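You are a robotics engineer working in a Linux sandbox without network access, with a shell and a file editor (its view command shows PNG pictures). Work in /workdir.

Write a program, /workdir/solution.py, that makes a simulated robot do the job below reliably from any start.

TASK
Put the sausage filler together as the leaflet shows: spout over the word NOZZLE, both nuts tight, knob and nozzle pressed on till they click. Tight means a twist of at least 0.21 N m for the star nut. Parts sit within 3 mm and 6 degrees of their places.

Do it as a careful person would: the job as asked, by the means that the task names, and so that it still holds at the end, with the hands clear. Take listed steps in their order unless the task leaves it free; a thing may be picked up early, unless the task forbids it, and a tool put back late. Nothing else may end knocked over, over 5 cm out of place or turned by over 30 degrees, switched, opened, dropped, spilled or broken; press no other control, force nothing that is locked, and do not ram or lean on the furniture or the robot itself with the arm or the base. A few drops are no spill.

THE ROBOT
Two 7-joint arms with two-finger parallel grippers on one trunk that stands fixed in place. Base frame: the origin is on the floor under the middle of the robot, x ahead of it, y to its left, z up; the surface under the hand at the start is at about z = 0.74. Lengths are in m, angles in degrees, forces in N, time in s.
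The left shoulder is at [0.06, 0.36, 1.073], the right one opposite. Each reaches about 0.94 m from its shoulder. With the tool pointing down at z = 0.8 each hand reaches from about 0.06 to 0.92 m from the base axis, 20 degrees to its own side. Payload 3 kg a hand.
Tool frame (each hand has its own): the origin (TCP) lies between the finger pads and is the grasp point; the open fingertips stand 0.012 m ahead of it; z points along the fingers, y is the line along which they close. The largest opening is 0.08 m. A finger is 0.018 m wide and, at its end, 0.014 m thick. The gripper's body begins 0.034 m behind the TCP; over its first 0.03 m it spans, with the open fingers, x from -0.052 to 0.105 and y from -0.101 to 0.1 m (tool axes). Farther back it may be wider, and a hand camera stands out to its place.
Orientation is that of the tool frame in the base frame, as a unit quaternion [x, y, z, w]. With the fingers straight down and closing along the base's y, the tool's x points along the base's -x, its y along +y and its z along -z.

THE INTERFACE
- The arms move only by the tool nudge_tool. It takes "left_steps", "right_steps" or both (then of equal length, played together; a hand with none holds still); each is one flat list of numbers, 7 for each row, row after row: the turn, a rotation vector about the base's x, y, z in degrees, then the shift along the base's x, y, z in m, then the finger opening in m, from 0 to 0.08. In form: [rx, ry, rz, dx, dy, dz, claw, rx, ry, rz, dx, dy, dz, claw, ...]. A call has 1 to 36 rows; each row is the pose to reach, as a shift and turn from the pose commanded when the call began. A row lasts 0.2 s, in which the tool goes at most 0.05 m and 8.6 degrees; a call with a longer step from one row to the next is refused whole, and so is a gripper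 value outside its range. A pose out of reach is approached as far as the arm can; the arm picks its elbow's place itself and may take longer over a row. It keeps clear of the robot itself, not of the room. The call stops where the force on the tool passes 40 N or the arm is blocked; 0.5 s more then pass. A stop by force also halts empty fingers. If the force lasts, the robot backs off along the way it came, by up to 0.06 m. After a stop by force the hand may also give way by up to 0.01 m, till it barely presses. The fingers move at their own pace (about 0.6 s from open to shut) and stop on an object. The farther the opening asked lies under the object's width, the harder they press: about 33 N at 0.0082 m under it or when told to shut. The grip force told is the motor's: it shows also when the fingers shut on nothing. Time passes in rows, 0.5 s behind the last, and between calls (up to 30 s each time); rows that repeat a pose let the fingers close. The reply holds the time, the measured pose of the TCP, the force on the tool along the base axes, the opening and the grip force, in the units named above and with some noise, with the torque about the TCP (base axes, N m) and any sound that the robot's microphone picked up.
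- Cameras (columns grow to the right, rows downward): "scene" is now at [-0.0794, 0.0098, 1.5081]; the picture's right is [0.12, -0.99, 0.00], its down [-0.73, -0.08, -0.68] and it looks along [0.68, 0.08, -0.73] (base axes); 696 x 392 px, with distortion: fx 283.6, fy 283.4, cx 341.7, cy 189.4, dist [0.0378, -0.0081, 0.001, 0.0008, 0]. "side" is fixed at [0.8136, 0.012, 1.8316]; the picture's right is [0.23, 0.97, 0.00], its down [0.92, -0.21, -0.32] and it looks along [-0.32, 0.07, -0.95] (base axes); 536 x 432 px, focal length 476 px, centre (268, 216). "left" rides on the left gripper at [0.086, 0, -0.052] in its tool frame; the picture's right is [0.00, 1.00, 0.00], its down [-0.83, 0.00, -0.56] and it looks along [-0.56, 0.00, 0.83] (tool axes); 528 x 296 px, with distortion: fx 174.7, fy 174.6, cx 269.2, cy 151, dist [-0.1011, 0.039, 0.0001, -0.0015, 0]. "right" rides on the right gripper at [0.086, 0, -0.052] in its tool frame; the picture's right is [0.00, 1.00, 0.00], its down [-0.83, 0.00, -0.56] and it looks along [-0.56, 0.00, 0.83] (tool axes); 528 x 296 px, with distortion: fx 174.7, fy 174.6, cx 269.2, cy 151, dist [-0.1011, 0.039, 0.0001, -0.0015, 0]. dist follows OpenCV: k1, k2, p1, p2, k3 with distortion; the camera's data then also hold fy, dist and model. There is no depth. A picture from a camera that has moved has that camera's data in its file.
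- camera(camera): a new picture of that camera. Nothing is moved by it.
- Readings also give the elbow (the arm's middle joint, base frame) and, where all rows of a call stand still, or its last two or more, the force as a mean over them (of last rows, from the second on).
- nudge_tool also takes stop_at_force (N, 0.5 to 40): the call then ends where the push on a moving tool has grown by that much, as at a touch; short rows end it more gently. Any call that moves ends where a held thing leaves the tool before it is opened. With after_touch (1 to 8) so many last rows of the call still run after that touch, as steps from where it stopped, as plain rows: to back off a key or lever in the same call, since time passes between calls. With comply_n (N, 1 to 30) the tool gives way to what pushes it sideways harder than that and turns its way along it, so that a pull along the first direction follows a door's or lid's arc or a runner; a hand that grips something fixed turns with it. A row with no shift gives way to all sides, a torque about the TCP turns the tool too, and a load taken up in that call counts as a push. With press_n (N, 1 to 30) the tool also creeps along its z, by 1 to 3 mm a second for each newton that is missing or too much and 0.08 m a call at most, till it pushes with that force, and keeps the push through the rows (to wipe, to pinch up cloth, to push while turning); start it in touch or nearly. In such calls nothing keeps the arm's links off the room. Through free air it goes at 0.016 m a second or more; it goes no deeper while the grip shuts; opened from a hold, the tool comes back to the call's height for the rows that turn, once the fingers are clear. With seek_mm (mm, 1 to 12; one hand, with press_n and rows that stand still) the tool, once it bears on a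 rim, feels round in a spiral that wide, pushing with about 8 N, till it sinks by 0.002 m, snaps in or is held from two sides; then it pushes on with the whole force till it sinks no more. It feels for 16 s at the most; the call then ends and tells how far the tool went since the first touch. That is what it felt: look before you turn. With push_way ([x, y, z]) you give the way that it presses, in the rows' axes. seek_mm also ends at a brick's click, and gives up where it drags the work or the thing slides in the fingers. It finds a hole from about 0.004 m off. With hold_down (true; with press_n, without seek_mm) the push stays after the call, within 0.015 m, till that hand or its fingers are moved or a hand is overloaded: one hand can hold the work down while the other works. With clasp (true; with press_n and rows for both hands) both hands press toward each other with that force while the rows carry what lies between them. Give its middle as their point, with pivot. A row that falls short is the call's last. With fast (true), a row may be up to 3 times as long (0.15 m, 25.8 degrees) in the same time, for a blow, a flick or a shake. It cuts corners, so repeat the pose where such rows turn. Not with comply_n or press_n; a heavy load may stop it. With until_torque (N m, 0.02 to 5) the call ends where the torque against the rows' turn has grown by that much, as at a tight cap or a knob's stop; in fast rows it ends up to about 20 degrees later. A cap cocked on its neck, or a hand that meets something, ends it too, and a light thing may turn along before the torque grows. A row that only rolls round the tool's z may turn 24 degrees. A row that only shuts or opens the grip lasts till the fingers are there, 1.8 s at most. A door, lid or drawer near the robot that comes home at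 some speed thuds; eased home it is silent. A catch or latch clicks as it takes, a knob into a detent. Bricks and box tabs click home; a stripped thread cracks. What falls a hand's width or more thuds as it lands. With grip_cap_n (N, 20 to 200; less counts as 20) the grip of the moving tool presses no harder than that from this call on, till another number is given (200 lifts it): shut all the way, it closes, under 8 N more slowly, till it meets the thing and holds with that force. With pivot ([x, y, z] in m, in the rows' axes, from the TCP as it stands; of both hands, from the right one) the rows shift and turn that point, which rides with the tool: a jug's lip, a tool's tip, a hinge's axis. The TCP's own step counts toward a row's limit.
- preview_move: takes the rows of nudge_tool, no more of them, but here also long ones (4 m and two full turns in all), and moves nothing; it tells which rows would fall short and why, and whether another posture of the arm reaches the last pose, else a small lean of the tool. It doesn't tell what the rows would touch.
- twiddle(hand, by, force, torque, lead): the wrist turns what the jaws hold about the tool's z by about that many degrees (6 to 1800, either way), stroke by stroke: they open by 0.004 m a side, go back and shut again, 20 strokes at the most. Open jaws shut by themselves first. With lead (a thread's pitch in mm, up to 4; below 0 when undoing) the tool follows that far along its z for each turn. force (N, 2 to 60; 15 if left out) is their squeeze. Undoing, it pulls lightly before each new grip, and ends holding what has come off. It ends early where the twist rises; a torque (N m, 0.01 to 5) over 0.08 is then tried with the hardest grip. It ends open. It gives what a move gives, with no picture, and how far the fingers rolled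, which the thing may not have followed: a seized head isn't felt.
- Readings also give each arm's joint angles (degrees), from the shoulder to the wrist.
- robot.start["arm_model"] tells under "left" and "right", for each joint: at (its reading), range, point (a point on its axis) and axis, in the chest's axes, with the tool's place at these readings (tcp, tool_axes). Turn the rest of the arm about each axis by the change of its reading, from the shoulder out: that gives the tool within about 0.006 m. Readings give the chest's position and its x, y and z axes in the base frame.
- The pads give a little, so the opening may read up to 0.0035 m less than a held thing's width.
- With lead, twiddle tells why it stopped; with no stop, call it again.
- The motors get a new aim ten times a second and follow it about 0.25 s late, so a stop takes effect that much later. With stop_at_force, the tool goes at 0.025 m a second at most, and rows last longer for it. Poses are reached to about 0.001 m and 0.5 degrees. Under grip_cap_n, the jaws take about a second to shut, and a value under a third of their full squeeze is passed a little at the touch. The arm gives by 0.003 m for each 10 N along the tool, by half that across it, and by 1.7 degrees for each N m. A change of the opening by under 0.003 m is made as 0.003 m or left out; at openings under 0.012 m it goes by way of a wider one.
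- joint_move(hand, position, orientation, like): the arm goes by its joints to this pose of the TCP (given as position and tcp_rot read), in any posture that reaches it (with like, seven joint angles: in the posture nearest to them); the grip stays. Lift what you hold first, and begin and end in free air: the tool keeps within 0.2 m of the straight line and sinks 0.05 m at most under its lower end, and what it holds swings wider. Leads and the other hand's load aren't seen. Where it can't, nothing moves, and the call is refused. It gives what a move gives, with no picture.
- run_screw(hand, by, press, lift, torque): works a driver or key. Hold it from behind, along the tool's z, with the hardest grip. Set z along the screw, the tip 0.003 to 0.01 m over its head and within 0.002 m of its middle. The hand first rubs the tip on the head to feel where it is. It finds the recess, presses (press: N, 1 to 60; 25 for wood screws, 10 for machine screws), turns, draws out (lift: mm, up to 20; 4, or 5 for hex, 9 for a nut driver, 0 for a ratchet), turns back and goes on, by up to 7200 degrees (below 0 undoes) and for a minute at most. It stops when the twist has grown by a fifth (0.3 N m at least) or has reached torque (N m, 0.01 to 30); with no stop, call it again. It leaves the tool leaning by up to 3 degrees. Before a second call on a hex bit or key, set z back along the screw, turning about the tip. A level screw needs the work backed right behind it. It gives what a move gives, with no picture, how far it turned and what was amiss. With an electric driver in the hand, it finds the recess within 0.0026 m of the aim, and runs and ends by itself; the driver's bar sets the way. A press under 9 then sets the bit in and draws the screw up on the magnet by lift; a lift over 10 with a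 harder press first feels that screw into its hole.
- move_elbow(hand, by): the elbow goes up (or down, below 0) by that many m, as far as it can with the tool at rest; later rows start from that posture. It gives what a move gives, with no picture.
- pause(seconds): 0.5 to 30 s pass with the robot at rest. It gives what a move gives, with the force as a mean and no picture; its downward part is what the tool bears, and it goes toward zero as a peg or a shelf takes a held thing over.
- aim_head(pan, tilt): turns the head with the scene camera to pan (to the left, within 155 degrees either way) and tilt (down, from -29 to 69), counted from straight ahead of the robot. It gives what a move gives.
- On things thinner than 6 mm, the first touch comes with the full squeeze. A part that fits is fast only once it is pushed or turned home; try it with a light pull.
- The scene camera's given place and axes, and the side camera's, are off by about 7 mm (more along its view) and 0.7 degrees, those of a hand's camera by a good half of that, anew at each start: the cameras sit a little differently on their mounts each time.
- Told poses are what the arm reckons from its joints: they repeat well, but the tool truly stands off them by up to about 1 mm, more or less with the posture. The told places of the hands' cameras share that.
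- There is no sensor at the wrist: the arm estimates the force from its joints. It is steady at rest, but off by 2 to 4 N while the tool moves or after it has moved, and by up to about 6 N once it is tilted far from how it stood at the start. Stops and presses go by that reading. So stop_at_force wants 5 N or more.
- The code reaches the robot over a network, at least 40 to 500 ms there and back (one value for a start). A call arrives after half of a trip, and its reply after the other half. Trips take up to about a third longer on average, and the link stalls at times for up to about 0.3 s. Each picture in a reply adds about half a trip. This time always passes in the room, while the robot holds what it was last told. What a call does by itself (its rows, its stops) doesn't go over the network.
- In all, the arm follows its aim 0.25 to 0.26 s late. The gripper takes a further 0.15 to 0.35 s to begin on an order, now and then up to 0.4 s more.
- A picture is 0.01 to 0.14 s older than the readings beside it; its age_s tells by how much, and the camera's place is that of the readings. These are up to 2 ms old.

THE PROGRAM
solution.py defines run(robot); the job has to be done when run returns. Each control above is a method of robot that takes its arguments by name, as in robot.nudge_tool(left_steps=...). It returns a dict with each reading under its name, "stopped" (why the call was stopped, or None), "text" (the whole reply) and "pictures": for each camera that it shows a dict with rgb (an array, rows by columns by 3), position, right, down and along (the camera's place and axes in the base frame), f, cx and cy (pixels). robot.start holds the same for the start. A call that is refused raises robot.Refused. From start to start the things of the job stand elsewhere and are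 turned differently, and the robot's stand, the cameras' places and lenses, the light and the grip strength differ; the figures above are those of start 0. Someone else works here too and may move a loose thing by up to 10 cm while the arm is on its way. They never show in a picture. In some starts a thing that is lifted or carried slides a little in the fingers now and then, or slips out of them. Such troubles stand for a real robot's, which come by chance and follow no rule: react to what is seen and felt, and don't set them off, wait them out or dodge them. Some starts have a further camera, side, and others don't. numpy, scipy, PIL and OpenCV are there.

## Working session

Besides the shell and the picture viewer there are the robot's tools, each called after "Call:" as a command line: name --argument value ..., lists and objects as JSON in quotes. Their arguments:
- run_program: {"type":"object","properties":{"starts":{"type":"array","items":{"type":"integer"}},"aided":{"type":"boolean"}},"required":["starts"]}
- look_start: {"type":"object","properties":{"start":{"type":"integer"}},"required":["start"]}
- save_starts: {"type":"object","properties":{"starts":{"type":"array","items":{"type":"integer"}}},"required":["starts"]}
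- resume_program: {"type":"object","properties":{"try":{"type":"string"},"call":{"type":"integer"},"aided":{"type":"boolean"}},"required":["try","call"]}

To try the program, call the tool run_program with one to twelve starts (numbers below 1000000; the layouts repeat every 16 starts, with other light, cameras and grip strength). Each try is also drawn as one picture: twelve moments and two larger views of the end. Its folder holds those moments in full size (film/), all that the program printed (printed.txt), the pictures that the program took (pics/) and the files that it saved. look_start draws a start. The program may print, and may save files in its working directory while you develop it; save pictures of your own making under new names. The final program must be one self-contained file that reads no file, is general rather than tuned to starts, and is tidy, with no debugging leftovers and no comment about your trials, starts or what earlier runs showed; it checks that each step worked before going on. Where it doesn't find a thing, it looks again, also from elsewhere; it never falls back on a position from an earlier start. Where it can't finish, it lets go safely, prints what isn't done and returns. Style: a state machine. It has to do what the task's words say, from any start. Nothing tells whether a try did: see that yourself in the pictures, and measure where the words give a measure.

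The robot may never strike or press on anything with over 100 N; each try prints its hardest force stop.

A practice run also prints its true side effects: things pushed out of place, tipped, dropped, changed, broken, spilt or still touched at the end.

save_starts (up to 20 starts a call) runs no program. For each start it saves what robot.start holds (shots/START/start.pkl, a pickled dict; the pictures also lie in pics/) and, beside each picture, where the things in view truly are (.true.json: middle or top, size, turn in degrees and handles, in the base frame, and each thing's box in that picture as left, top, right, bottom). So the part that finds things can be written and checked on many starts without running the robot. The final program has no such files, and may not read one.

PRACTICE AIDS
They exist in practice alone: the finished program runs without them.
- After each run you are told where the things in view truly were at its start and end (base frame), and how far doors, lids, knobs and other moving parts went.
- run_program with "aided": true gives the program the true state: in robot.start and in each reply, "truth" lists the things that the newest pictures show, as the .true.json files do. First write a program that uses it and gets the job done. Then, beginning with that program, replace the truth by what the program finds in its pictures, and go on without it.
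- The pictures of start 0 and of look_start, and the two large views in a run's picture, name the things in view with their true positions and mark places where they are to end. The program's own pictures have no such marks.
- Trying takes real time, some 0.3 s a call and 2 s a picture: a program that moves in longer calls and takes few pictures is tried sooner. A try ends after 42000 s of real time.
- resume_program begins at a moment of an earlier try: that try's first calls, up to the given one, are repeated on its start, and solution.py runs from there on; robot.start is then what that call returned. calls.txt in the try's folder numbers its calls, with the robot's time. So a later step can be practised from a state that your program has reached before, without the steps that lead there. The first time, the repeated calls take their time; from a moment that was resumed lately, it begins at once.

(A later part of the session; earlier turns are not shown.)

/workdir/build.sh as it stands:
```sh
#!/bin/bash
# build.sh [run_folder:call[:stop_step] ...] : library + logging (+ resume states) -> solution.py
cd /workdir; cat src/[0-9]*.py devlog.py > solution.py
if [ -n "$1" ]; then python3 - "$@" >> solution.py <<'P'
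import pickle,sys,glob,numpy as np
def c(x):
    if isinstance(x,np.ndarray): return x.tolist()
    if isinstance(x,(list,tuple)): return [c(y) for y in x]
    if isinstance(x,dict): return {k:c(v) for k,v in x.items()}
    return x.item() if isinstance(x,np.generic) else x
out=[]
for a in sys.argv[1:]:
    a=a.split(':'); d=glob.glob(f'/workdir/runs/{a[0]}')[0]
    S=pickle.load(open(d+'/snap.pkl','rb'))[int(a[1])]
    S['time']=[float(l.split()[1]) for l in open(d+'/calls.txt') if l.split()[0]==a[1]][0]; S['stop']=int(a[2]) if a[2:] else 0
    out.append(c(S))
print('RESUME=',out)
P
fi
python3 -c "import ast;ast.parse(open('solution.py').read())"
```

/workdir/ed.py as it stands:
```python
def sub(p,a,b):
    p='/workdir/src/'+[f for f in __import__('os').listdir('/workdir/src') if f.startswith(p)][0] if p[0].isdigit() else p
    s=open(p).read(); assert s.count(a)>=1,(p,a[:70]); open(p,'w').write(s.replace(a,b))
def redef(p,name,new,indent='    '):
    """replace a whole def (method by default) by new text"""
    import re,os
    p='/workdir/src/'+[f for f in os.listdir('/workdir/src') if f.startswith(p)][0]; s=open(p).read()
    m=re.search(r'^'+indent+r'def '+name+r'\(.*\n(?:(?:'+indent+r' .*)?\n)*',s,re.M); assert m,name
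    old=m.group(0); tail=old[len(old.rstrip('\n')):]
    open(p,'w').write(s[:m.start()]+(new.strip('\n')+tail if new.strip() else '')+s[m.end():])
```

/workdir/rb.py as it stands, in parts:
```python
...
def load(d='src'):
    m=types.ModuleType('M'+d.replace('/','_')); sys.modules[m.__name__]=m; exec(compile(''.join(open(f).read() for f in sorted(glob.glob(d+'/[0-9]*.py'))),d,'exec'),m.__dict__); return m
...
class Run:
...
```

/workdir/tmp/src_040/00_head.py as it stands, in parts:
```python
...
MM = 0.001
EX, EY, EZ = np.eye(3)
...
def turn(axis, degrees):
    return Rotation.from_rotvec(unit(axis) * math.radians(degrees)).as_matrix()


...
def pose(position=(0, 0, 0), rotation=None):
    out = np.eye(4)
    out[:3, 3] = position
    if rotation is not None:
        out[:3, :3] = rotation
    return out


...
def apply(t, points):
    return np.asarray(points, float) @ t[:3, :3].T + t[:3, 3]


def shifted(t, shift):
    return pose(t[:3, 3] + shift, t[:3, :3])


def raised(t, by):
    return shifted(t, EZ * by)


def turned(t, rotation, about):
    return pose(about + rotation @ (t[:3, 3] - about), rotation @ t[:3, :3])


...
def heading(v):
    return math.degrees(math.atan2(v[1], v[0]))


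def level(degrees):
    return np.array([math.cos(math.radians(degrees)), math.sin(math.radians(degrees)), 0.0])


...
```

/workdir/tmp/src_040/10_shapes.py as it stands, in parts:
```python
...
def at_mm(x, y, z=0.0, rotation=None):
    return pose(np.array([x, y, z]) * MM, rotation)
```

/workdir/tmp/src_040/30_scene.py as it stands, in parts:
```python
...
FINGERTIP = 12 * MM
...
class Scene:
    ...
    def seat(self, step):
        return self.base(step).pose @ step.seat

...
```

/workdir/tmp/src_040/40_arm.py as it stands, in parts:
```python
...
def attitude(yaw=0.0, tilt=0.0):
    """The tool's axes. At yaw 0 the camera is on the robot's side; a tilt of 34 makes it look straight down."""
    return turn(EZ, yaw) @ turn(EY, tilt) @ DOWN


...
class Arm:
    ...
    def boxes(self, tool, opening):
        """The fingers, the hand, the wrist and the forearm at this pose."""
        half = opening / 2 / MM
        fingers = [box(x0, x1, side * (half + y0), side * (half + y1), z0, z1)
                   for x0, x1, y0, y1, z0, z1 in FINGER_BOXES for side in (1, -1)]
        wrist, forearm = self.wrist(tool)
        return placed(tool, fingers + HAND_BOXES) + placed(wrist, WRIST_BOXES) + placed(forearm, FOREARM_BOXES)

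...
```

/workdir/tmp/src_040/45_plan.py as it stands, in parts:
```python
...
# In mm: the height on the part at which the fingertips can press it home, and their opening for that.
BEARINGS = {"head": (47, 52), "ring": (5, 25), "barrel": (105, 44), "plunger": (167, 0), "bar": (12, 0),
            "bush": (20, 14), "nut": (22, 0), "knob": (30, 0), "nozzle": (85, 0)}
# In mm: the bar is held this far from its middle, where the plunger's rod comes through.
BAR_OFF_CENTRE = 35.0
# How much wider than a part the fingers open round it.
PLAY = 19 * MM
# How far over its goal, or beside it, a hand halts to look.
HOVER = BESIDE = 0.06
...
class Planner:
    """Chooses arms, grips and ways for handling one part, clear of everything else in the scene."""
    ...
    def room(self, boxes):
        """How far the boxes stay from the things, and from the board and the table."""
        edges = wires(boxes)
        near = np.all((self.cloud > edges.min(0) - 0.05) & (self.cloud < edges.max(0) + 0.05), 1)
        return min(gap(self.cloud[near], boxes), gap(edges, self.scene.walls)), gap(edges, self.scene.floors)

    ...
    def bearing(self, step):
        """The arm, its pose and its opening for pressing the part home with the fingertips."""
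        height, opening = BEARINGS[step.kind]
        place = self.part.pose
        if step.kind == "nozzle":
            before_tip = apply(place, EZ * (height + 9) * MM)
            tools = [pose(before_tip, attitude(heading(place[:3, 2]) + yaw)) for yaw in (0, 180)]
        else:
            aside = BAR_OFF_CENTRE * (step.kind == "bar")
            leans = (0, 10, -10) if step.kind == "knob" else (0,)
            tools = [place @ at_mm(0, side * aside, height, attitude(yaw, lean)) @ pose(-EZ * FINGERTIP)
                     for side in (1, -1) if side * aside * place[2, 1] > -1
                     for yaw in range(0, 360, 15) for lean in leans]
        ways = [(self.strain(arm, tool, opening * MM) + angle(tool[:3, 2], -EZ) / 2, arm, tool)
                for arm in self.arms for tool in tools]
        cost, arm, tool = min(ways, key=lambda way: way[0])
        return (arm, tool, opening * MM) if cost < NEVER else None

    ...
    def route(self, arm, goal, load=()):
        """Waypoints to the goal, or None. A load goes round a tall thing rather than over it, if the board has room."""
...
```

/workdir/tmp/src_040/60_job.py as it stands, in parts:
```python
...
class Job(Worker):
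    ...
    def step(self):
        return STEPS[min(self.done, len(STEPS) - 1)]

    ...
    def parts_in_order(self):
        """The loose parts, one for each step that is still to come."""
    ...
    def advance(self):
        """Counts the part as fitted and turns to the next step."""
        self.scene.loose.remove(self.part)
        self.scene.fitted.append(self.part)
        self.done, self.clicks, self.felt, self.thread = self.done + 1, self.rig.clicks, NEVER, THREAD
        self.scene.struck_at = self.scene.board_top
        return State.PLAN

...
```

```bash
cd /workdir; export OMP_NUM_THREADS=1; python3 - <<'E'
from ed import *
sub('45','''BEARINGS = {"head": (47, 52), "ring": (5, 25), "barrel"''','''BEARINGS = {"head": (33.5, 15), "ring": (5, 15), "barrel"''')
sub('45','''BAR_OFF_CENTRE = 35.0
''','''BAR_OFF_CENTRE = 35.0
# In mm: the hand passes between the rods only this far off the bowl's axis, with its fingers astride the rim.
ASTRIDE = 33.5
''')
sub('45','''        """The arm, its pose and its opening for pressing the part home with the fingertips."""''','''        """The arm, its pose and its opening for pressing the part home with the fingertips, on its higher side."""''')
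sub('45','''for yaw in (0, 180)]
        else:
            aside = BAR''','''for yaw in (0, 180)]
        elif step.kind in ("head", "ring"):
            top = pose(apply(place, EZ * height * MM), self.scene.stand.pose[:3, :3])
            tools = [top @ at_mm(side * ASTRIDE, 0, 0, attitude(yaw)) @ pose(-EZ * FINGERTIP)
                     for side in (1, -1) if side * ASTRIDE * top[:3, 0] @ place[:3, 2] < 1 for yaw in (90, -90)]
        else:
            aside = BAR''')
E
awk 'length>120' src/*.py; python3 t55.py
cat > t68.py <<'E'
import rb,numpy as np,sys,itertools,pickle
M=rb.load('src'); np.set_printoptions(precision=1,suppress=True)
for d in ('040_start92','040_start88','040_start95','040_start99'):
  r=rb.Run(d,M); j=r.j; sc=j.scene
  print(d,'stand',sc.stand.pose[:3,3]*1e3,M.heading(sc.stand.pose[:3,0]))
  for n in range(0,2):
    part=j.part=j.parts_in_order()[0]; step=j.step; seat=sc.seat(step)
    for h,tilt,to in ((0,0,0),(3,3,0),(3,3,180),(12,0,0),(8,8,0),(8,8,180),(8,8,90)):
        part.pose=M.turned(M.shifted(seat,seat[:3,2]*h*1e-3),M.turn(M.level(to+90),tilt),seat[:3,3])
        P=M.Planner(sc,j.arms,part); b=P.bearing(step)
        print('  ',step.name,h,tilt,'normal toward',round(M.heading(part.pose[:3,2])),None if b is None else (b[0].side,(b[1]-seat)[:3,3]*1e3,round(M.heading(b[1][:3,1])),round(float(P.room(b[0].boxes(b[1],b[2]))[0])*1e3,1), P.route(b[0],M.raised(b[1],.015)) is not None))
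    part.pose=seat; j.advance()
E
python3 t68.py
```

```text
040_start92 stand [546.2 129.  752.5] -0.08204796189361935
   outlet head 0 0 normal toward 0 ('left', array([-33.5,   0. ,  45.5]), 0, 6.2, True)
   outlet head 3 3 normal toward 0 ('left', array([-31.6,   0. ,  48.4]), 0, 6.2, True)
   outlet head 3 3 normal toward 180 ('left', array([31.6, -0. , 48.4]), 0, 6.2, True)
   outlet head 12 0 normal toward 0 ('left', array([-33.5,   0. ,  57.5]), 0, 6.2, True)
   outlet head 8 8 normal toward 0 ('left', array([-27.7,   0. ,  53.1]), 0, 6.2, True)
   outlet head 8 8 normal toward 180 ('left', array([27.7, -0. , 53.1]), 0, 6.2, True)
   outlet head 8 8 normal toward 90 None
   sealing ring 0 0 normal toward 0 ('left', array([33.5, -0. , 17. ]), 0, 3.3, True)
   sealing ring 3 3 normal toward 0 ('left', array([-33.1,   0. ,  20. ]), 0, 3.3, True)
   sealing ring 3 3 normal toward 180 ('left', array([33.1, -0. , 20. ]), 0, 3.6, True)
   sealing ring 12 0 normal toward 0 ('left', array([-33.5,   0. ,  29. ]), 0, 6.2, True)
   sealing ring 8 8 normal toward 0 ('left', array([-31.7,   0. ,  24.9]), 0, 4.7, True)
   sealing ring 8 8 normal toward 180 ('left', array([31.7, -0. , 24.9]), 0, 4.8, True)
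   sealing ring 8 8 normal toward 90 ('left', array([33.5,  1.8, 24.9]), 0, 3.9, True)
040_start88 stand [544.5  29.9 752.5] 0.01857226045724966
   outlet head 0 0 normal toward 0 ('left', array([-33.5,  -0. ,  45.5]), 0, 6.2, True)
   outlet head 3 3 normal toward 0 ('left', array([-31.6,  -0. ,  48.4]), 0, 6.2, True)
   outlet head 3 3 normal toward 180 ('left', array([31.6,  0. , 48.4]), 0, 6.2, True)
   outlet head 12 0 normal toward 0 ('left', array([-33.5,  -0. ,  57.5]), 0, 6.2, True)
   outlet head 8 8 normal toward 0 ('left', array([-27.7,  -0. ,  53.1]), 0, 6.2, True)
   outlet head 8 8 normal toward 180 ('left', array([27.7,  0. , 53.1]), 0, 6.2, True)
   outlet head 8 8 normal toward 90 None
   sealing ring 0 0 normal toward 0 ('left', array([33.5,  0. , 17. ]), 0, 3.3, True)
   sealing ring 3 3 normal toward 0 ('left', array([-33.1,  -0. ,  20. ]), 0, 3.3, True)
   sealing ring 3 3 normal toward 180 ('left', array([33.1,  0. , 20. ]), 0, 3.6, True)
   sealing ring 12 0 normal toward 0 ('left', array([-33.5,  -0. ,  29. ]), 0, 6.2, True)
   sealing ring 8 8 normal toward 0 ('left', array([-31.7,  -0. ,  24.9]), 0, 4.7, True)
   sealing ring 8 8 normal toward 180 ('left', array([31.7,  0. , 24.9]), 0, 4.8, True)
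   sealing ring 8 8 normal toward 90 ('left', array([33.5,  1.8, 24.9]), 0, 3.9, True)
040_start95 stand [545.6  29.3 752.5] -0.04209623152421933
   outlet head 0 0 normal toward 0 ('left', array([-33.5,   0. ,  45.5]), 0, 6.2, True)
   outlet head 3 3 normal toward 0 ('left', array([-31.6,   0. ,  48.4]), 0, 6.2, True)
   outlet head 3 3 normal toward 180 ('left', array([31.6, -0. , 48.4]), 0, 6.2, True)
   outlet head 12 0 normal toward 0 ('left', array([-33.5,   0. ,  57.5]), 0, 6.2, True)
   outlet head 8 8 normal toward 0 ('left', array([-27.7,   0. ,  53.1]), 0, 6.2, True)
   outlet head 8 8 normal toward 180 ('left', array([27.7, -0. , 53.1]), 0, 6.2, True)
   outlet head 8 8 normal toward 90 None
   sealing ring 0 0 normal toward 0 ('left', array([33.5, -0. , 17. ]), 0, 3.3, True)
   sealing ring 3 3 normal toward 0 ('left', array([-33.1,   0. ,  20. ]), 0, 3.3, True)
   sealing ring 3 3 normal toward 180 ('left', array([33.1, -0. , 20. ]), 0, 3.6, True)
   sealing ring 12 0 normal toward 0 ('left', array([-33.5,   0. ,  29. ]), 0, 6.2, True)
   sealing ring 8 8 normal toward 0 ('left', array([-31.7,   0. ,  24.9]), 0, 4.7, True)
   sealing ring 8 8 normal toward 180 ('left', array([31.7, -0. , 24.9]), 0, 4.8, True)
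   sealing ring 8 8 normal toward 90 ('left', array([33.5,  1.8, 24.9]), 0, 3.9, True)
040_start99 stand [695.8 -19.7 752.4] 0.07439165896687645
   outlet head 0 0 normal toward 0 ('right', array([-33.5,  -0. ,  45.5]), -180, 6.2, True)
   outlet head 3 3 normal toward 0 ('right', array([-31.6,  -0. ,  48.4]), -180, 6.2, True)
   outlet head 3 3 normal toward 180 ('right', array([31.6,  0. , 48.4]), -180, 6.2, True)
   outlet head 12 0 normal toward 0 ('right', array([-33.5,  -0. ,  57.5]), -180, 6.2, True)
   outlet head 8 8 normal toward 0 ('right', array([-27.7,  -0. ,  53.1]), -180, 6.2, True)
   outlet head 8 8 normal toward 180 ('right', array([27.7,  0. , 53.1]), -180, 6.2, True)
   outlet head 8 8 normal toward 90 None
   sealing ring 0 0 normal toward 0 ('right', array([-33.5,  -0. ,  17. ]), -180, 2.9, True)
   sealing ring 3 3 normal toward 0 ('right', array([-33.1,  -0. ,  20. ]), -180, 3.3, True)
   sealing ring 3 3 normal toward 180 ('right', array([33.1,  0. , 20. ]), -180, 3.6, True)
   sealing ring 12 0 normal toward 0 ('right', array([-33.5,  -0. ,  29. ]), -180, 6.2, True)
   sealing ring 8 8 normal toward 0 ('right', array([-31.7,  -0. ,  24.9]), -180, 4.7, True)
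   sealing ring 8 8 normal toward 180 ('right', array([31.7,  0. , 24.9]), -180, 4.8, True)
   sealing ring 8 8 normal toward 90 ('right', array([-33.5,   1.8,  24.9]), -180, 3.9, True)
```

```bash
cd /workdir; grep -n "ASTRIDE" src/*.py; ./build.sh && wc -l solution.py; df -h /workdir | tail -1; free -m
```

```text
src/45_plan.py:34:ASTRIDE = 33.5
src/45_plan.py:362:            tools = [top @ at_mm(side * ASTRIDE, 0, 0, attitude(yaw)) @ pose(-EZ * FINGERTIP)
src/45_plan.py:363:                     for side in (1, -1) if side * ASTRIDE * top[:3, 0] @ place[:3, 2] < 1 for yaw in (90, -90)]
3053 solution.py
/dev/vda        252G  5.4G   76G   7% /
               total        used        free      shared  buff/cache   available
Mem:            3984         329        3717          13         123        3655
Swap:              0           0           0
```

Call:
run_program --starts '[92,76,93,97,108,124,100,101,102,103,104,105]'

```text
start 92: the program ran to its end; ended at 1353 s after 688 calls; force stops 0; side effects: none; picture: runs/041_start92/film.png
truly, at the start (base frame, m): outlet head middle [0.549, 0.35, 0.775], turned -90.0 degrees; sealing ring middle [0.395, 0.35, 0.762], turned -90.0 degrees; filler barrel middle [0.389, 0.247, 0.804], turned 45.0 degrees; plunger middle [0.608, 0.522, 0.835], turned -66.0 degrees; cross bar middle [0.57, -0.15, 0.772], turned -90.0 degrees; guide bush middle [0.367, 0.002, 0.762], turned -125.0 degrees; star nut middle [0.643, -0.189, 0.763], turned 88.0 degrees; star nut middle [0.463, -0.084, 0.763], turned -81.0 degrees; plunger knob middle [0.499, -0.195, 0.767], turned 25.0 degrees; filling nozzle middle [0.625, -0.134, 0.763], turned -127.0 degrees; filler stand middle [0.545, 0.13, 0.846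], turned -90.0 degrees; leaflet middle [0.793, 0.142, 0.873], turned -96.0 degrees; grey chopping board middle [0.485, 0.13, 0.753], turned -90.0 degrees
truly, at the end (base frame, m): outlet head middle [0.536, 0.131, 0.791], turned -90.0 degrees; filler barrel middle [0.547, 0.131, 0.859], turned 35.0 degrees; plunger middle [0.547, 0.131, 0.89], turned -105.0 degrees; cross bar middle [0.547, 0.131, 0.918], turned -90.0 degrees; guide bush middle [0.547, 0.131, 0.924], turned -90.0 degrees; star nut middle [0.546, 0.075, 0.934], turned 87.0 degrees; star nut middle [0.546, 0.187, 0.935], turned 125.0 degrees; plunger knob middle [0.547, 0.131, 0.975], turned 65.0 degrees; filling nozzle middle [0.464, 0.131, 0.785], turned -90.0 degrees; red checked napkin middle [0.647, -0.674, 0.76], its own corners [[0.701, -0.605, 0.741], [0.749, -0.69, 0.741], [0.529, -0.765, 0.746], [0.511, -0.689, 0.741]], 27% lying open; pepper pot middle [0.455, -0.555, 0.773], turned -90.0 degrees; salt pot middle [0.455, -0.635, 0.773], turned -90.0 degrees
Setback at the nozzle: the nozzle slipped out of the fingers.
The sausage filler is put together.

start 76: the program ran to its end; ended at 1603 s after 677 calls; force stops 0; side effects: none; picture: runs/041_start76/film.png
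truly, at the start (base frame, m): outlet head middle [0.549, 0.35, 0.775], turned -90.0 degrees; sealing ring middle [0.395, 0.35, 0.762], turned -90.0 degrees; filler barrel middle [0.389, 0.247, 0.804], turned 45.0 degrees; plunger middle [0.608, 0.522, 0.835], turned -66.0 degrees; cross bar middle [0.57, -0.15, 0.772], turned -90.0 degrees; guide bush middle [0.367, 0.002, 0.762], turned -125.0 degrees; star nut middle [0.643, -0.189, 0.763], turned 88.0 degrees; star nut middle [0.463, -0.084, 0.763], turned -81.0 degrees; plunger knob middle [0.499, -0.195, 0.767], turned 25.0 degrees; filling nozzle middle [0.625, -0.135, 0.763], turned -127.0 degrees; filler stand middle [0.545, 0.13, 0.846], turned -90.0 degrees; leaflet middle [0.793, 0.141, 0.873], turned -96.0 degrees; grey chopping board middle [0.485, 0.13, 0.753], turned -90.0 degrees
truly, at the end (base frame, m): outlet head middle [0.535, 0.131, 0.791], turned -92.0 degrees; sealing ring middle [0.546, 0.131, 0.804], turned -116.0 degrees; filler barrel middle [0.547, 0.131, 0.859], turned 35.0 degrees; plunger middle [0.547, 0.131, 0.89], turned -106.0 degrees; cross bar middle [0.546, 0.131, 0.918], turned -90.0 degrees; guide bush middle [0.547, 0.131, 0.924], turned -91.0 degrees; star nut middle [0.545, 0.075, 0.935], turned 125.0 degrees; star nut middle [0.547, 0.187, 0.935], turned -113.0 degrees; plunger knob middle [0.547, 0.131, 0.975], turned 66.0 degrees; filling nozzle middle [0.464, 0.133, 0.785], turned -91.0 degrees; red checked napkin middle [0.647, -0.674, 0.76], its own corners [[0.701, -0.605, 0.741], [0.749, -0.69, 0.741], [0.528, -0.765, 0.746], [0.51, -0.689, 0.741]], 27% lying open; pepper pot middle [0.455, -0.555, 0.773], turned -90.0 degrees; salt pot middle [0.455, -0.635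, 0.773], turned -90.0 degrees
The sausage filler is put together.

start 93: the program ran to its end; ended at 1662 s after 697 calls; force stops 0; side effects: none; picture: runs/041_start93/film.png
truly, at the start (base frame, m): outlet head middle [0.649, 0.25, 0.775], turned -90.0 degrees; sealing ring middle [0.495, 0.25, 0.762], turned -90.0 degrees; filler barrel middle [0.51, 0.54, 0.769], turned 2.0 degrees; plunger middle [0.742, 0.323, 0.835], turned -19.0 degrees; cross bar middle [0.67, -0.25, 0.772], turned -90.0 degrees; guide bush middle [0.444, -0.215, 0.762], turned -119.0 degrees; star nut middle [0.526, 0.057, 0.763], turned -26.0 degrees; star nut middle [0.722, -0.144, 0.763], turned -76.0 degrees; plunger knob middle [0.456, -0.105, 0.767], turned -23.0 degrees; filling nozzle middle [0.465, 0.09, 0.763], turned -152.0 degrees; grey chopping board middle [0.585, 0.03, 0.753], turned -90.0 degrees; filler stand middle [0.645, 0.03, 0.846], turned -90.0 degrees
truly, at the end (base frame, m): outlet head middle [0.635, 0.034, 0.791], turned -91.0 degrees; sealing ring middle [0.646, 0.034, 0.804], turned -143.0 degrees; filler barrel middle [0.646, 0.034, 0.859], turned -35.0 degrees; plunger middle [0.647, 0.034, 0.89], turned -49.0 degrees; cross bar middle [0.646, 0.034, 0.918], turned -90.0 degrees; guide bush middle [0.646, 0.034, 0.924], turned -120.0 degrees; star nut middle [0.646, 0.09, 0.935], turned -73.0 degrees; star nut middle [0.645, -0.022, 0.935], turned -60.0 degrees; plunger knob middle [0.646, 0.034, 0.975], turned -30.0 degrees; filling nozzle middle [0.564, 0.036, 0.785], turned -92.0 degrees; pepper pot middle [0.555, -0.655, 0.773], turned -90.0 degrees; salt pot middle [0.555, -0.735, 0.773], turned -90.0 degrees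; red checked napkin middle [0.747, -0.774, 0.76], its own corners [[0.801, -0.705, 0.741], [0.849, -0.79, 0.741], [0.629, -0.865, 0.746], [0.611, -0.789, 0.741]], 27% lying open
Setback at the sealing ring: the ring slipped out of the fingers.
The sausage filler is put together.

start 97: the program ran to its end; ended at 1312 s after 641 calls; force stops 1, the hardest at 40 N; side effects: none; picture: runs/041_start97/film.png
truly, at the start (base frame, m): outlet head middle [0.649, 0.25, 0.775], turned -90.0 degrees; sealing ring middle [0.495, 0.25, 0.762], turned -90.0 degrees; filler barrel middle [0.463, 0.087, 0.804], turned 97.0 degrees; plunger middle [0.484, 0.322, 0.835], turned -4.0 degrees; cross bar middle [0.67, -0.25, 0.772], turned -90.0 degrees; guide bush middle [0.719, -0.117, 0.762], turned -142.0 degrees; star nut middle [0.736, -0.216, 0.763], turned -168.0 degrees; star nut middle [0.532, -0.02, 0.763], turned -106.0 degrees; plunger knob middle [0.513, -0.377, 0.767], turned 0.0 degrees; filling nozzle middle [0.521, -0.114, 0.763], turned -34.0 degrees; grey chopping board middle [0.585, 0.03, 0.753], turned -90.0 degrees; filler stand middle [0.645, 0.03, 0.846], turned -90.0 degrees; pepper pot middle [0.555, -0.655, 0.773], turned -90.0 degrees; leaflet middle [0.904, 0.034, 0.873], turned -95.0 degrees; salt pot middle [0.555, -0.735, 0.773], turned -90.0 degrees
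truly, at the end (base frame, m): outlet head middle [0.635, 0.03, 0.791], turned -90.0 degrees; sealing ring middle [0.646, 0.03, 0.804], turned -121.0 degrees; filler barrel middle [0.646, 0.031, 0.859], turned 101.0 degrees; plunger middle [0.647, 0.03, 0.89], turned -36.0 degrees; cross bar middle [0.646, 0.03, 0.918], turned -90.0 degrees; guide bush middle [0.647, 0.03, 0.924], turned -60.0 degrees; star nut middle [0.646, -0.026, 0.934], turned 159.0 degrees; star nut middle [0.646, 0.086, 0.935], turned -149.0 degrees; plunger knob middle [0.647, 0.03, 0.975], turned 29.0 degrees; filling nozzle middle [0.563, 0.031, 0.783], turned -100.0 degrees; pepper pot middle [0.555, -0.655, 0.773], turned -90.0 degrees; salt pot middle [0.555, -0.735, 0.773], turned -90.0 degrees; red checked napkin middle [0.747, -0.774, 0.76], its own corners [[0.801, -0.705, 0.741], [0.849, -0.79, 0.741], [0.629, -0.865, 0.746], [0.611, -0.789, 0.741]], 27% lying open
The sausage filler is put together.

start 108: the program ran to its end; ended at 1305 s after 656 calls; force stops 0; side effects: none; picture: runs/041_start108/film.png
truly, at the start (base frame, m): outlet head middle [0.549, 0.35, 0.775], turned -90.0 degrees; sealing ring middle [0.395, 0.35, 0.762], turned -90.0 degrees; filler barrel middle [0.389, 0.247, 0.804], turned 45.0 degrees; plunger middle [0.608, 0.522, 0.835], turned -66.0 degrees; cross bar middle [0.57, -0.15, 0.772], turned -90.0 degrees; guide bush middle [0.367, 0.002, 0.762], turned -125.0 degrees; star nut middle [0.643, -0.189, 0.763], turned 88.0 degrees; star nut middle [0.463, -0.084, 0.763], turned -81.0 degrees; plunger knob middle [0.499, -0.195, 0.767], turned 25.0 degrees; filling nozzle middle [0.625, -0.134, 0.763], turned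 -127.0 degrees; leaflet middle [0.793, 0.142, 0.873], turned -96.0 degrees; filler stand middle [0.545, 0.13, 0.846], turned -90.0 degrees; grey chopping board middle [0.485, 0.13, 0.753], turned -90.0 degrees
truly, at the end (base frame, m): outlet head middle [0.536, 0.131, 0.791], turned -91.0 degrees; sealing ring middle [0.548, 0.131, 0.804], turned -115.0 degrees; filler barrel middle [0.547, 0.131, 0.859], turned 34.0 degrees; plunger middle [0.547, 0.131, 0.89], turned -100.0 degrees; cross bar middle [0.548, 0.13, 0.918], turned -90.0 degrees; guide bush middle [0.547, 0.13, 0.924], turned -90.0 degrees; star nut middle [0.547, 0.074, 0.935], turned 135.0 degrees; star nut middle [0.547, 0.186, 0.935], turned -111.0 degrees; plunger knob middle [0.547, 0.131, 0.975], turned 53.0 degrees; filling nozzle middle [0.464, 0.132, 0.785], turned -90.0 degrees; red checked napkin middle [0.647, -0.674, 0.76], its own corners [[0.701, -0.605, 0.741], [0.749, -0.69, 0.741], [0.529, -0.765, 0.746], [0.511, -0.689, 0.741]], 27% lying open; pepper pot middle [0.455, -0.555, 0.773], turned -90.0 degrees; salt pot middle [0.455, -0.635, 0.773], turned -90.0 degrees
The sausage filler is put together.

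start 124: the program ran to its end; ended at 1350 s after 673 calls; force stops 0; side effects: none; picture: runs/041_start124/film.png
truly, at the start (base frame, m): outlet head middle [0.549, 0.35, 0.775], turned -90.0 degrees; sealing ring middle [0.395, 0.35, 0.762], turned -90.0 degrees; filler barrel middle [0.389, 0.247, 0.804], turned 45.0 degrees; plunger middle [0.608, 0.522, 0.835], turned -66.0 degrees; cross bar middle [0.57, -0.15, 0.772], turned -90.0 degrees; guide bush middle [0.367, 0.002, 0.762], turned -125.0 degrees; star nut middle [0.643, -0.189, 0.763], turned 88.0 degrees; star nut middle [0.463, -0.084, 0.763], turned -81.0 degrees; plunger knob middle [0.499, -0.195, 0.767], turned 25.0 degrees; filling nozzle middle [0.625, -0.134, 0.763], turned -127.0 degrees; filler stand middle [0.545, 0.13, 0.846], turned -90.0 degrees; leaflet middle [0.793, 0.142, 0.873], turned -96.0 degrees; grey chopping board middle [0.485, 0.13, 0.753], turned -90.0 degrees
truly, at the end (base frame, m): outlet head middle [0.536, 0.13, 0.791], turned -90.0 degrees; sealing ring middle [0.547, 0.131, 0.804], turned -123.0 degrees; filler barrel middle [0.547, 0.13, 0.859], turned 31.0 degrees; plunger middle [0.547, 0.131, 0.89], turned -111.0 degrees; cross bar middle [0.547, 0.13, 0.918], turned -91.0 degrees; guide bush middle [0.547, 0.131, 0.924], turned -91.0 degrees; star nut middle [0.546, 0.074, 0.934], turned 90.0 degrees; star nut middle [0.547, 0.186, 0.935], turned 127.0 degrees; plunger knob middle [0.547, 0.131, 0.975], turned 55.0 degrees; filling nozzle middle [0.464, 0.131, 0.785], turned -91.0 degrees; red checked napkin middle [0.647, -0.674, 0.76], its own corners [[0.701, -0.605, 0.741], [0.749, -0.69, 0.741], [0.529, -0.765,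 0.746], [0.511, -0.689, 0.741]], 27% lying open; pepper pot middle [0.455, -0.555, 0.773], turned -90.0 degrees; salt pot middle [0.455, -0.635, 0.773], turned -90.0 degrees
The sausage filler is put together.

start 100: the program ran to its end; ended at 1612 s after 769 calls; force stops 0; side effects: none; picture: runs/041_start100/film.png
truly, at the start (base frame, m): outlet head middle [0.649, 0.2, 0.775], turned -90.0 degrees; sealing ring middle [0.495, 0.2, 0.762], turned -90.0 degrees; filler barrel middle [0.711, 0.298, 0.804], turned -173.0 degrees; plunger middle [0.584, 0.353, 0.835], turned -132.0 degrees; cross bar middle [0.67, -0.3, 0.772], turned -90.0 degrees; guide bush middle [0.588, -0.296, 0.762], turned -54.0 degrees; star nut middle [0.721, -0.267, 0.763], turned -8.0 degrees; star nut middle [0.572, -0.42, 0.763], turned 150.0 degrees; plunger knob middle [0.487, -0.027, 0.767], turned 4.0 degrees; filling nozzle middle [0.779, -0.064, 0.751], turned 4.0 degrees; grey chopping board middle [0.585, -0.02, 0.753], turned -90.0 degrees; filler stand middle [0.645, -0.02, 0.846], turned -90.0 degrees
truly, at the end (base frame, m): outlet head middle [0.636, -0.02, 0.791], turned -89.0 degrees; sealing ring middle [0.647, -0.02, 0.804], turned -134.0 degrees; filler barrel middle [0.647, -0.019, 0.859], turned 174.0 degrees; plunger middle [0.647, -0.019, 0.89], turned -176.0 degrees; cross bar middle [0.647, -0.02, 0.918], turned 90.0 degrees; guide bush middle [0.647, -0.019, 0.924], turned -30.0 degrees; star nut middle [0.646, 0.036, 0.935], turned 30.0 degrees; star nut middle [0.646, -0.076, 0.935], turned 31.0 degrees; plunger knob middle [0.647, -0.02, 0.975], turned 1.0 degrees; filling nozzle middle [0.564, -0.02, 0.785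], turned 90.0 degrees; pepper pot middle [0.555, -0.705, 0.773], turned -90.0 degrees; salt pot middle [0.555, -0.785, 0.773], turned -90.0 degrees; red checked napkin middle [0.747, -0.824, 0.76], its own corners [[0.801, -0.755, 0.741], [0.849, -0.84, 0.741], [0.628, -0.915, 0.746], [0.61, -0.839, 0.741]], 27% lying open
The sausage filler is put together.

start 101: the program ran to its end; ended at 1625 s after 742 calls; force stops 0; side effects: none; picture: runs/041_start101/film.png
truly, at the start (base frame, m): outlet head middle [0.549, 0.15, 0.775], turned -90.0 degrees; sealing ring middle [0.395, 0.15, 0.762], turned -90.0 degrees; filler barrel middle [0.64, 0.267, 0.804], turned -8.0 degrees; plunger middle [0.36, 0.034, 0.835], turned -33.0 degrees; cross bar middle [0.57, -0.35, 0.772], turned -90.0 degrees; guide bush middle [0.615, -0.212, 0.762], turned 28.0 degrees; star nut middle [0.327, -0.202, 0.763], turned 24.0 degrees; star nut middle [0.313, -0.307, 0.754], turned 75.0 degrees; plunger knob middle [0.477, -0.473, 0.767], turned 159.0 degrees; filling nozzle middle [0.416, -0.299, 0.762], turned 87.0 degrees; filler stand middle [0.545, -0.07, 0.846], turned -90.0 degrees; grey chopping board middle [0.485, -0.07, 0.753], turned -90.0 degrees
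truly, at the end (base frame, m): outlet head middle [0.537, -0.07, 0.791], turned -89.0 degrees; sealing ring middle [0.548, -0.069, 0.804], turned -116.0 degrees; filler barrel middle [0.549, -0.069, 0.859], turned -39.0 degrees; plunger middle [0.549, -0.069, 0.89], turned -44.0 degrees; cross bar middle [0.548, -0.07, 0.918], turned -90.0 degrees; guide bush middle [0.548, -0.069, 0.924], turned 101.0 degrees; star nut middle [0.548, -0.126, 0.935], turned -40.0 degrees; star nut middle [0.547, -0.014, 0.935], turned -66.0 degrees; plunger knob middle [0.548, -0.069, 0.975], turned -153.0 degrees; filling nozzle middle [0.466, -0.07, 0.785], turned -89.0 degrees; pepper pot middle [0.455, -0.755, 0.773], turned -90.0 degrees; salt pot middle [0.455, -0.835, 0.773], turned -90.0 degrees; red checked napkin middle [0.647, -0.874, 0.76], its own corners [[0.701, -0.805, 0.741], [0.749, -0.89, 0.741], [0.528, -0.965, 0.746], [0.51, -0.889, 0.741]], 27% lying open
The sausage filler is put together.

start 102: the program ran to its end; ended at 1990 s after 959 calls; force stops 0; side effects: none; picture: runs/041_start102/film.png
truly, at the start (base frame, m): outlet head middle [0.649, 0.35, 0.775], turned -90.0 degrees; sealing ring middle [0.495, 0.35, 0.762], turned -90.0 degrees; filler barrel middle [0.819, 0.455, 0.769], turned 91.0 degrees; plunger middle [0.476, 0.212, 0.835], turned -48.0 degrees; cross bar middle [0.67, -0.15, 0.772], turned -90.0 degrees; guide bush middle [0.504, -0.285, 0.762], turned 41.0 degrees; star nut middle [0.728, -0.135, 0.763], turned -46.0 degrees; star nut middle [0.592, -0.317, 0.755], turned 4.0 degrees; plunger knob middle [0.455, 0.04, 0.767], turned 148.0 degrees; filling nozzle middle [0.542, -0.07, 0.762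], turned 7.0 degrees; grey chopping board middle [0.585, 0.13, 0.753], turned -90.0 degrees; filler stand middle [0.645, 0.13, 0.846], turned -90.0 degrees
truly, at the end (base frame, m): outlet head middle [0.636, 0.13, 0.791], turned -90.0 degrees; sealing ring middle [0.647, 0.13, 0.804], turned -37.0 degrees; filler barrel middle [0.646, 0.13, 0.859], turned -57.0 degrees; plunger middle [0.646, 0.13, 0.89], turned -48.0 degrees; cross bar middle [0.646, 0.13, 0.918], turned -90.0 degrees; guide bush middle [0.646, 0.13, 0.924], turned 68.0 degrees; star nut middle [0.646, 0.074, 0.935], turned 87.0 degrees; star nut middle [0.647, 0.186, 0.935], turned -148.0 degrees; plunger knob middle [0.646, 0.13, 0.975], turned 161.0 degrees; filling nozzle middle [0.564, 0.13, 0.785], turned 91.0 degrees; pepper pot middle [0.555, -0.555, 0.773], turned -90.0 degrees; salt pot middle [0.555, -0.635, 0.773], turned -90.0 degrees; red checked napkin middle [0.747, -0.674, 0.76], its own corners [[0.801, -0.605, 0.741], [0.849, -0.69, 0.741], [0.628, -0.765, 0.746], [0.61, -0.689, 0.741]], 27% lying open
Setback at the sealing ring: the ring slipped out of the fingers.
Setback at the right star nut: the fingers met something on their way to the nut.
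Setback at the right star nut: the nut slipped out of the fingers.
The sausage filler is put together.

start 103: the program ran to its end; ended at 1645 s after 703 calls; force stops 0; side effects: none; picture: runs/041_start103/film.png
truly, at the start (base frame, m): outlet head middle [0.649, 0.25, 0.775], turned -90.0 degrees; sealing ring middle [0.495, 0.25, 0.762], turned -90.0 degrees; filler barrel middle [0.74, 0.364, 0.804], turned 146.0 degrees; plunger middle [0.567, 0.374, 0.835], turned 28.0 degrees; cross bar middle [0.67, -0.25, 0.772], turned -90.0 degrees; guide bush middle [0.613, -0.335, 0.762], turned -177.0 degrees; star nut middle [0.734, -0.132, 0.763], turned 99.0 degrees; star nut middle [0.527, -0.061, 0.763], turned 113.0 degrees; plunger knob middle [0.411, -0.291, 0.758], turned 161.0 degrees; filling nozzle middle [0.554, -0.417, 0.758], turned -16.0 degrees; filler stand middle [0.645, 0.03, 0.846], turned -90.0 degrees; grey chopping board middle [0.585, 0.03, 0.753], turned -90.0 degrees; leaflet middle [0.911, -0.013, 0.873], turned -89.0 degrees
truly, at the end (base frame, m): outlet head middle [0.635, 0.032, 0.791], turned -92.0 degrees; filler barrel middle [0.646, 0.031, 0.859], turned 133.0 degrees; plunger middle [0.647, 0.031, 0.89], turned -20.0 degrees; cross bar middle [0.646, 0.031, 0.918], turned -91.0 degrees; guide bush middle [0.646, 0.031, 0.924], turned -151.0 degrees; star nut middle [0.645, -0.025, 0.935], turned 95.0 degrees; star nut middle [0.646, 0.087, 0.935], turned 105.0 degrees; plunger knob middle [0.647, 0.031, 0.975], turned -107.0 degrees; filling nozzle middle [0.563, 0.034, 0.785], turned -91.0 degrees; pepper pot middle [0.555, -0.655, 0.773], turned -90.0 degrees; salt pot middle [0.555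, -0.735, 0.773], turned -90.0 degrees; red checked napkin middle [0.747, -0.774, 0.76], its own corners [[0.801, -0.705, 0.741], [0.849, -0.79, 0.741], [0.629, -0.865, 0.746], [0.611, -0.789, 0.741]], 27% lying open
The sausage filler is put together.

start 104: the program ran to its end; ended at 1505 s after 703 calls; force stops 0; side effects: none; picture: runs/041_start104/film.png
truly, at the start (base frame, m): outlet head middle [0.549, 0.25, 0.775], turned -90.0 degrees; sealing ring middle [0.395, 0.25, 0.762], turned -90.0 degrees; filler barrel middle [0.441, 0.136, 0.804], turned 12.0 degrees; plunger middle [0.33, 0.351, 0.835], turned 136.0 degrees; cross bar middle [0.57, -0.25, 0.772], turned -90.0 degrees; guide bush middle [0.314, 0.121, 0.751], turned -18.0 degrees; star nut middle [0.36, -0.275, 0.763], turned -35.0 degrees; star nut middle [0.502, -0.359, 0.763], turned -46.0 degrees; plunger knob middle [0.627, -0.14, 0.767], turned 164.0 degrees; filling nozzle middle [0.387, 0.03, 0.763], turned -26.0 degrees; leaflet middle [0.824, 0.043, 0.873], turned -80.0 degrees; filler stand middle [0.545, 0.03, 0.846], turned -90.0 degrees; grey chopping board middle [0.485, 0.03, 0.753], turned -90.0 degrees; pepper pot middle [0.455, -0.655, 0.773], turned -90.0 degrees
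truly, at the end (base frame, m): outlet head middle [0.536, 0.03, 0.791], turned -91.0 degrees; sealing ring middle [0.546, 0.03, 0.804], turned -140.0 degrees; filler barrel middle [0.547, 0.029, 0.859], turned 13.0 degrees; plunger middle [0.547, 0.029, 0.89], turned 109.0 degrees; cross bar middle [0.547, 0.03, 0.918], turned -90.0 degrees; guide bush middle [0.547, 0.03, 0.924], turned 44.0 degrees; star nut middle [0.547, 0.086, 0.935], turned -156.0 degrees; star nut middle [0.546, -0.026, 0.935], turned -89.0 degrees; plunger knob middle [0.546, 0.03, 0.975], turned -176.0 degrees; filling nozzle middle [0.465, 0.031, 0.785], turned -91.0 degrees; pepper pot middle [0.455, -0.655, 0.773], turned -90.0 degrees; red checked napkin middle [0.647, -0.774, 0.76], its own corners [[0.701, -0.705, 0.741], [0.749, -0.79, 0.741], [0.528, -0.865, 0.746], [0.51, -0.789, 0.741]], 27% lying open; salt pot middle [0.455, -0.735, 0.773], turned -90.0 degrees
The sausage filler is put together.

start 105: the program ran to its end; ended at 1371 s after 664 calls; force stops 0; side effects: none; picture: runs/041_start105/film.png
truly, at the start (base frame, m): outlet head middle [0.549, 0.2, 0.775], turned -90.0 degrees; sealing ring middle [0.395, 0.2, 0.762], turned -90.0 degrees; filler barrel middle [0.58, 0.4, 0.804], turned -52.0 degrees; plunger middle [0.546, 0.301, 0.835], turned -127.0 degrees; cross bar middle [0.57, -0.3, 0.772], turned -90.0 degrees; guide bush middle [0.382, 0.105, 0.762], turned -173.0 degrees; star nut middle [0.441, -0.3, 0.763], turned -56.0 degrees; star nut middle [0.522, -0.427, 0.763], turned -158.0 degrees; plunger knob middle [0.352, -0.165, 0.767], turned 3.0 degrees; filling nozzle middle [0.487, -0.158, 0.763], turned -106.0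 degrees; filler stand middle [0.545, -0.02, 0.846], turned -90.0 degrees; leaflet middle [0.799, -0.012, 0.873], turned -100.0 degrees; grey chopping board middle [0.485, -0.02, 0.753], turned -90.0 degrees
truly, at the end (base frame, m): outlet head middle [0.536, -0.02, 0.791], turned -92.0 degrees; sealing ring middle [0.547, -0.02, 0.804], turned -134.0 degrees; filler barrel middle [0.547, -0.021, 0.859], turned -64.0 degrees; plunger middle [0.547, -0.021, 0.89], turned -163.0 degrees; cross bar middle [0.546, -0.02, 0.918], turned -91.0 degrees; guide bush middle [0.546, -0.02, 0.924], turned -61.0 degrees; star nut middle [0.546, 0.036, 0.935], turned -72.0 degrees; star nut middle [0.546, -0.076, 0.935], turned 75.0 degrees; plunger knob middle [0.547, -0.02, 0.975], turned -22.0 degrees; filling nozzle middle [0.464, -0.018, 0.785], turned 90.0 degrees; pepper pot middle [0.455, -0.705, 0.773], turned -90.0 degrees; red checked napkin middle [0.647, -0.824, 0.76], its own corners [[0.701, -0.755, 0.741], [0.749, -0.84, 0.741], [0.529, -0.915, 0.746], [0.511, -0.839, 0.741]], 27% lying open; salt pot middle [0.455, -0.785, 0.773], turned -90.0 degrees
The sausage filler is put together.
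```

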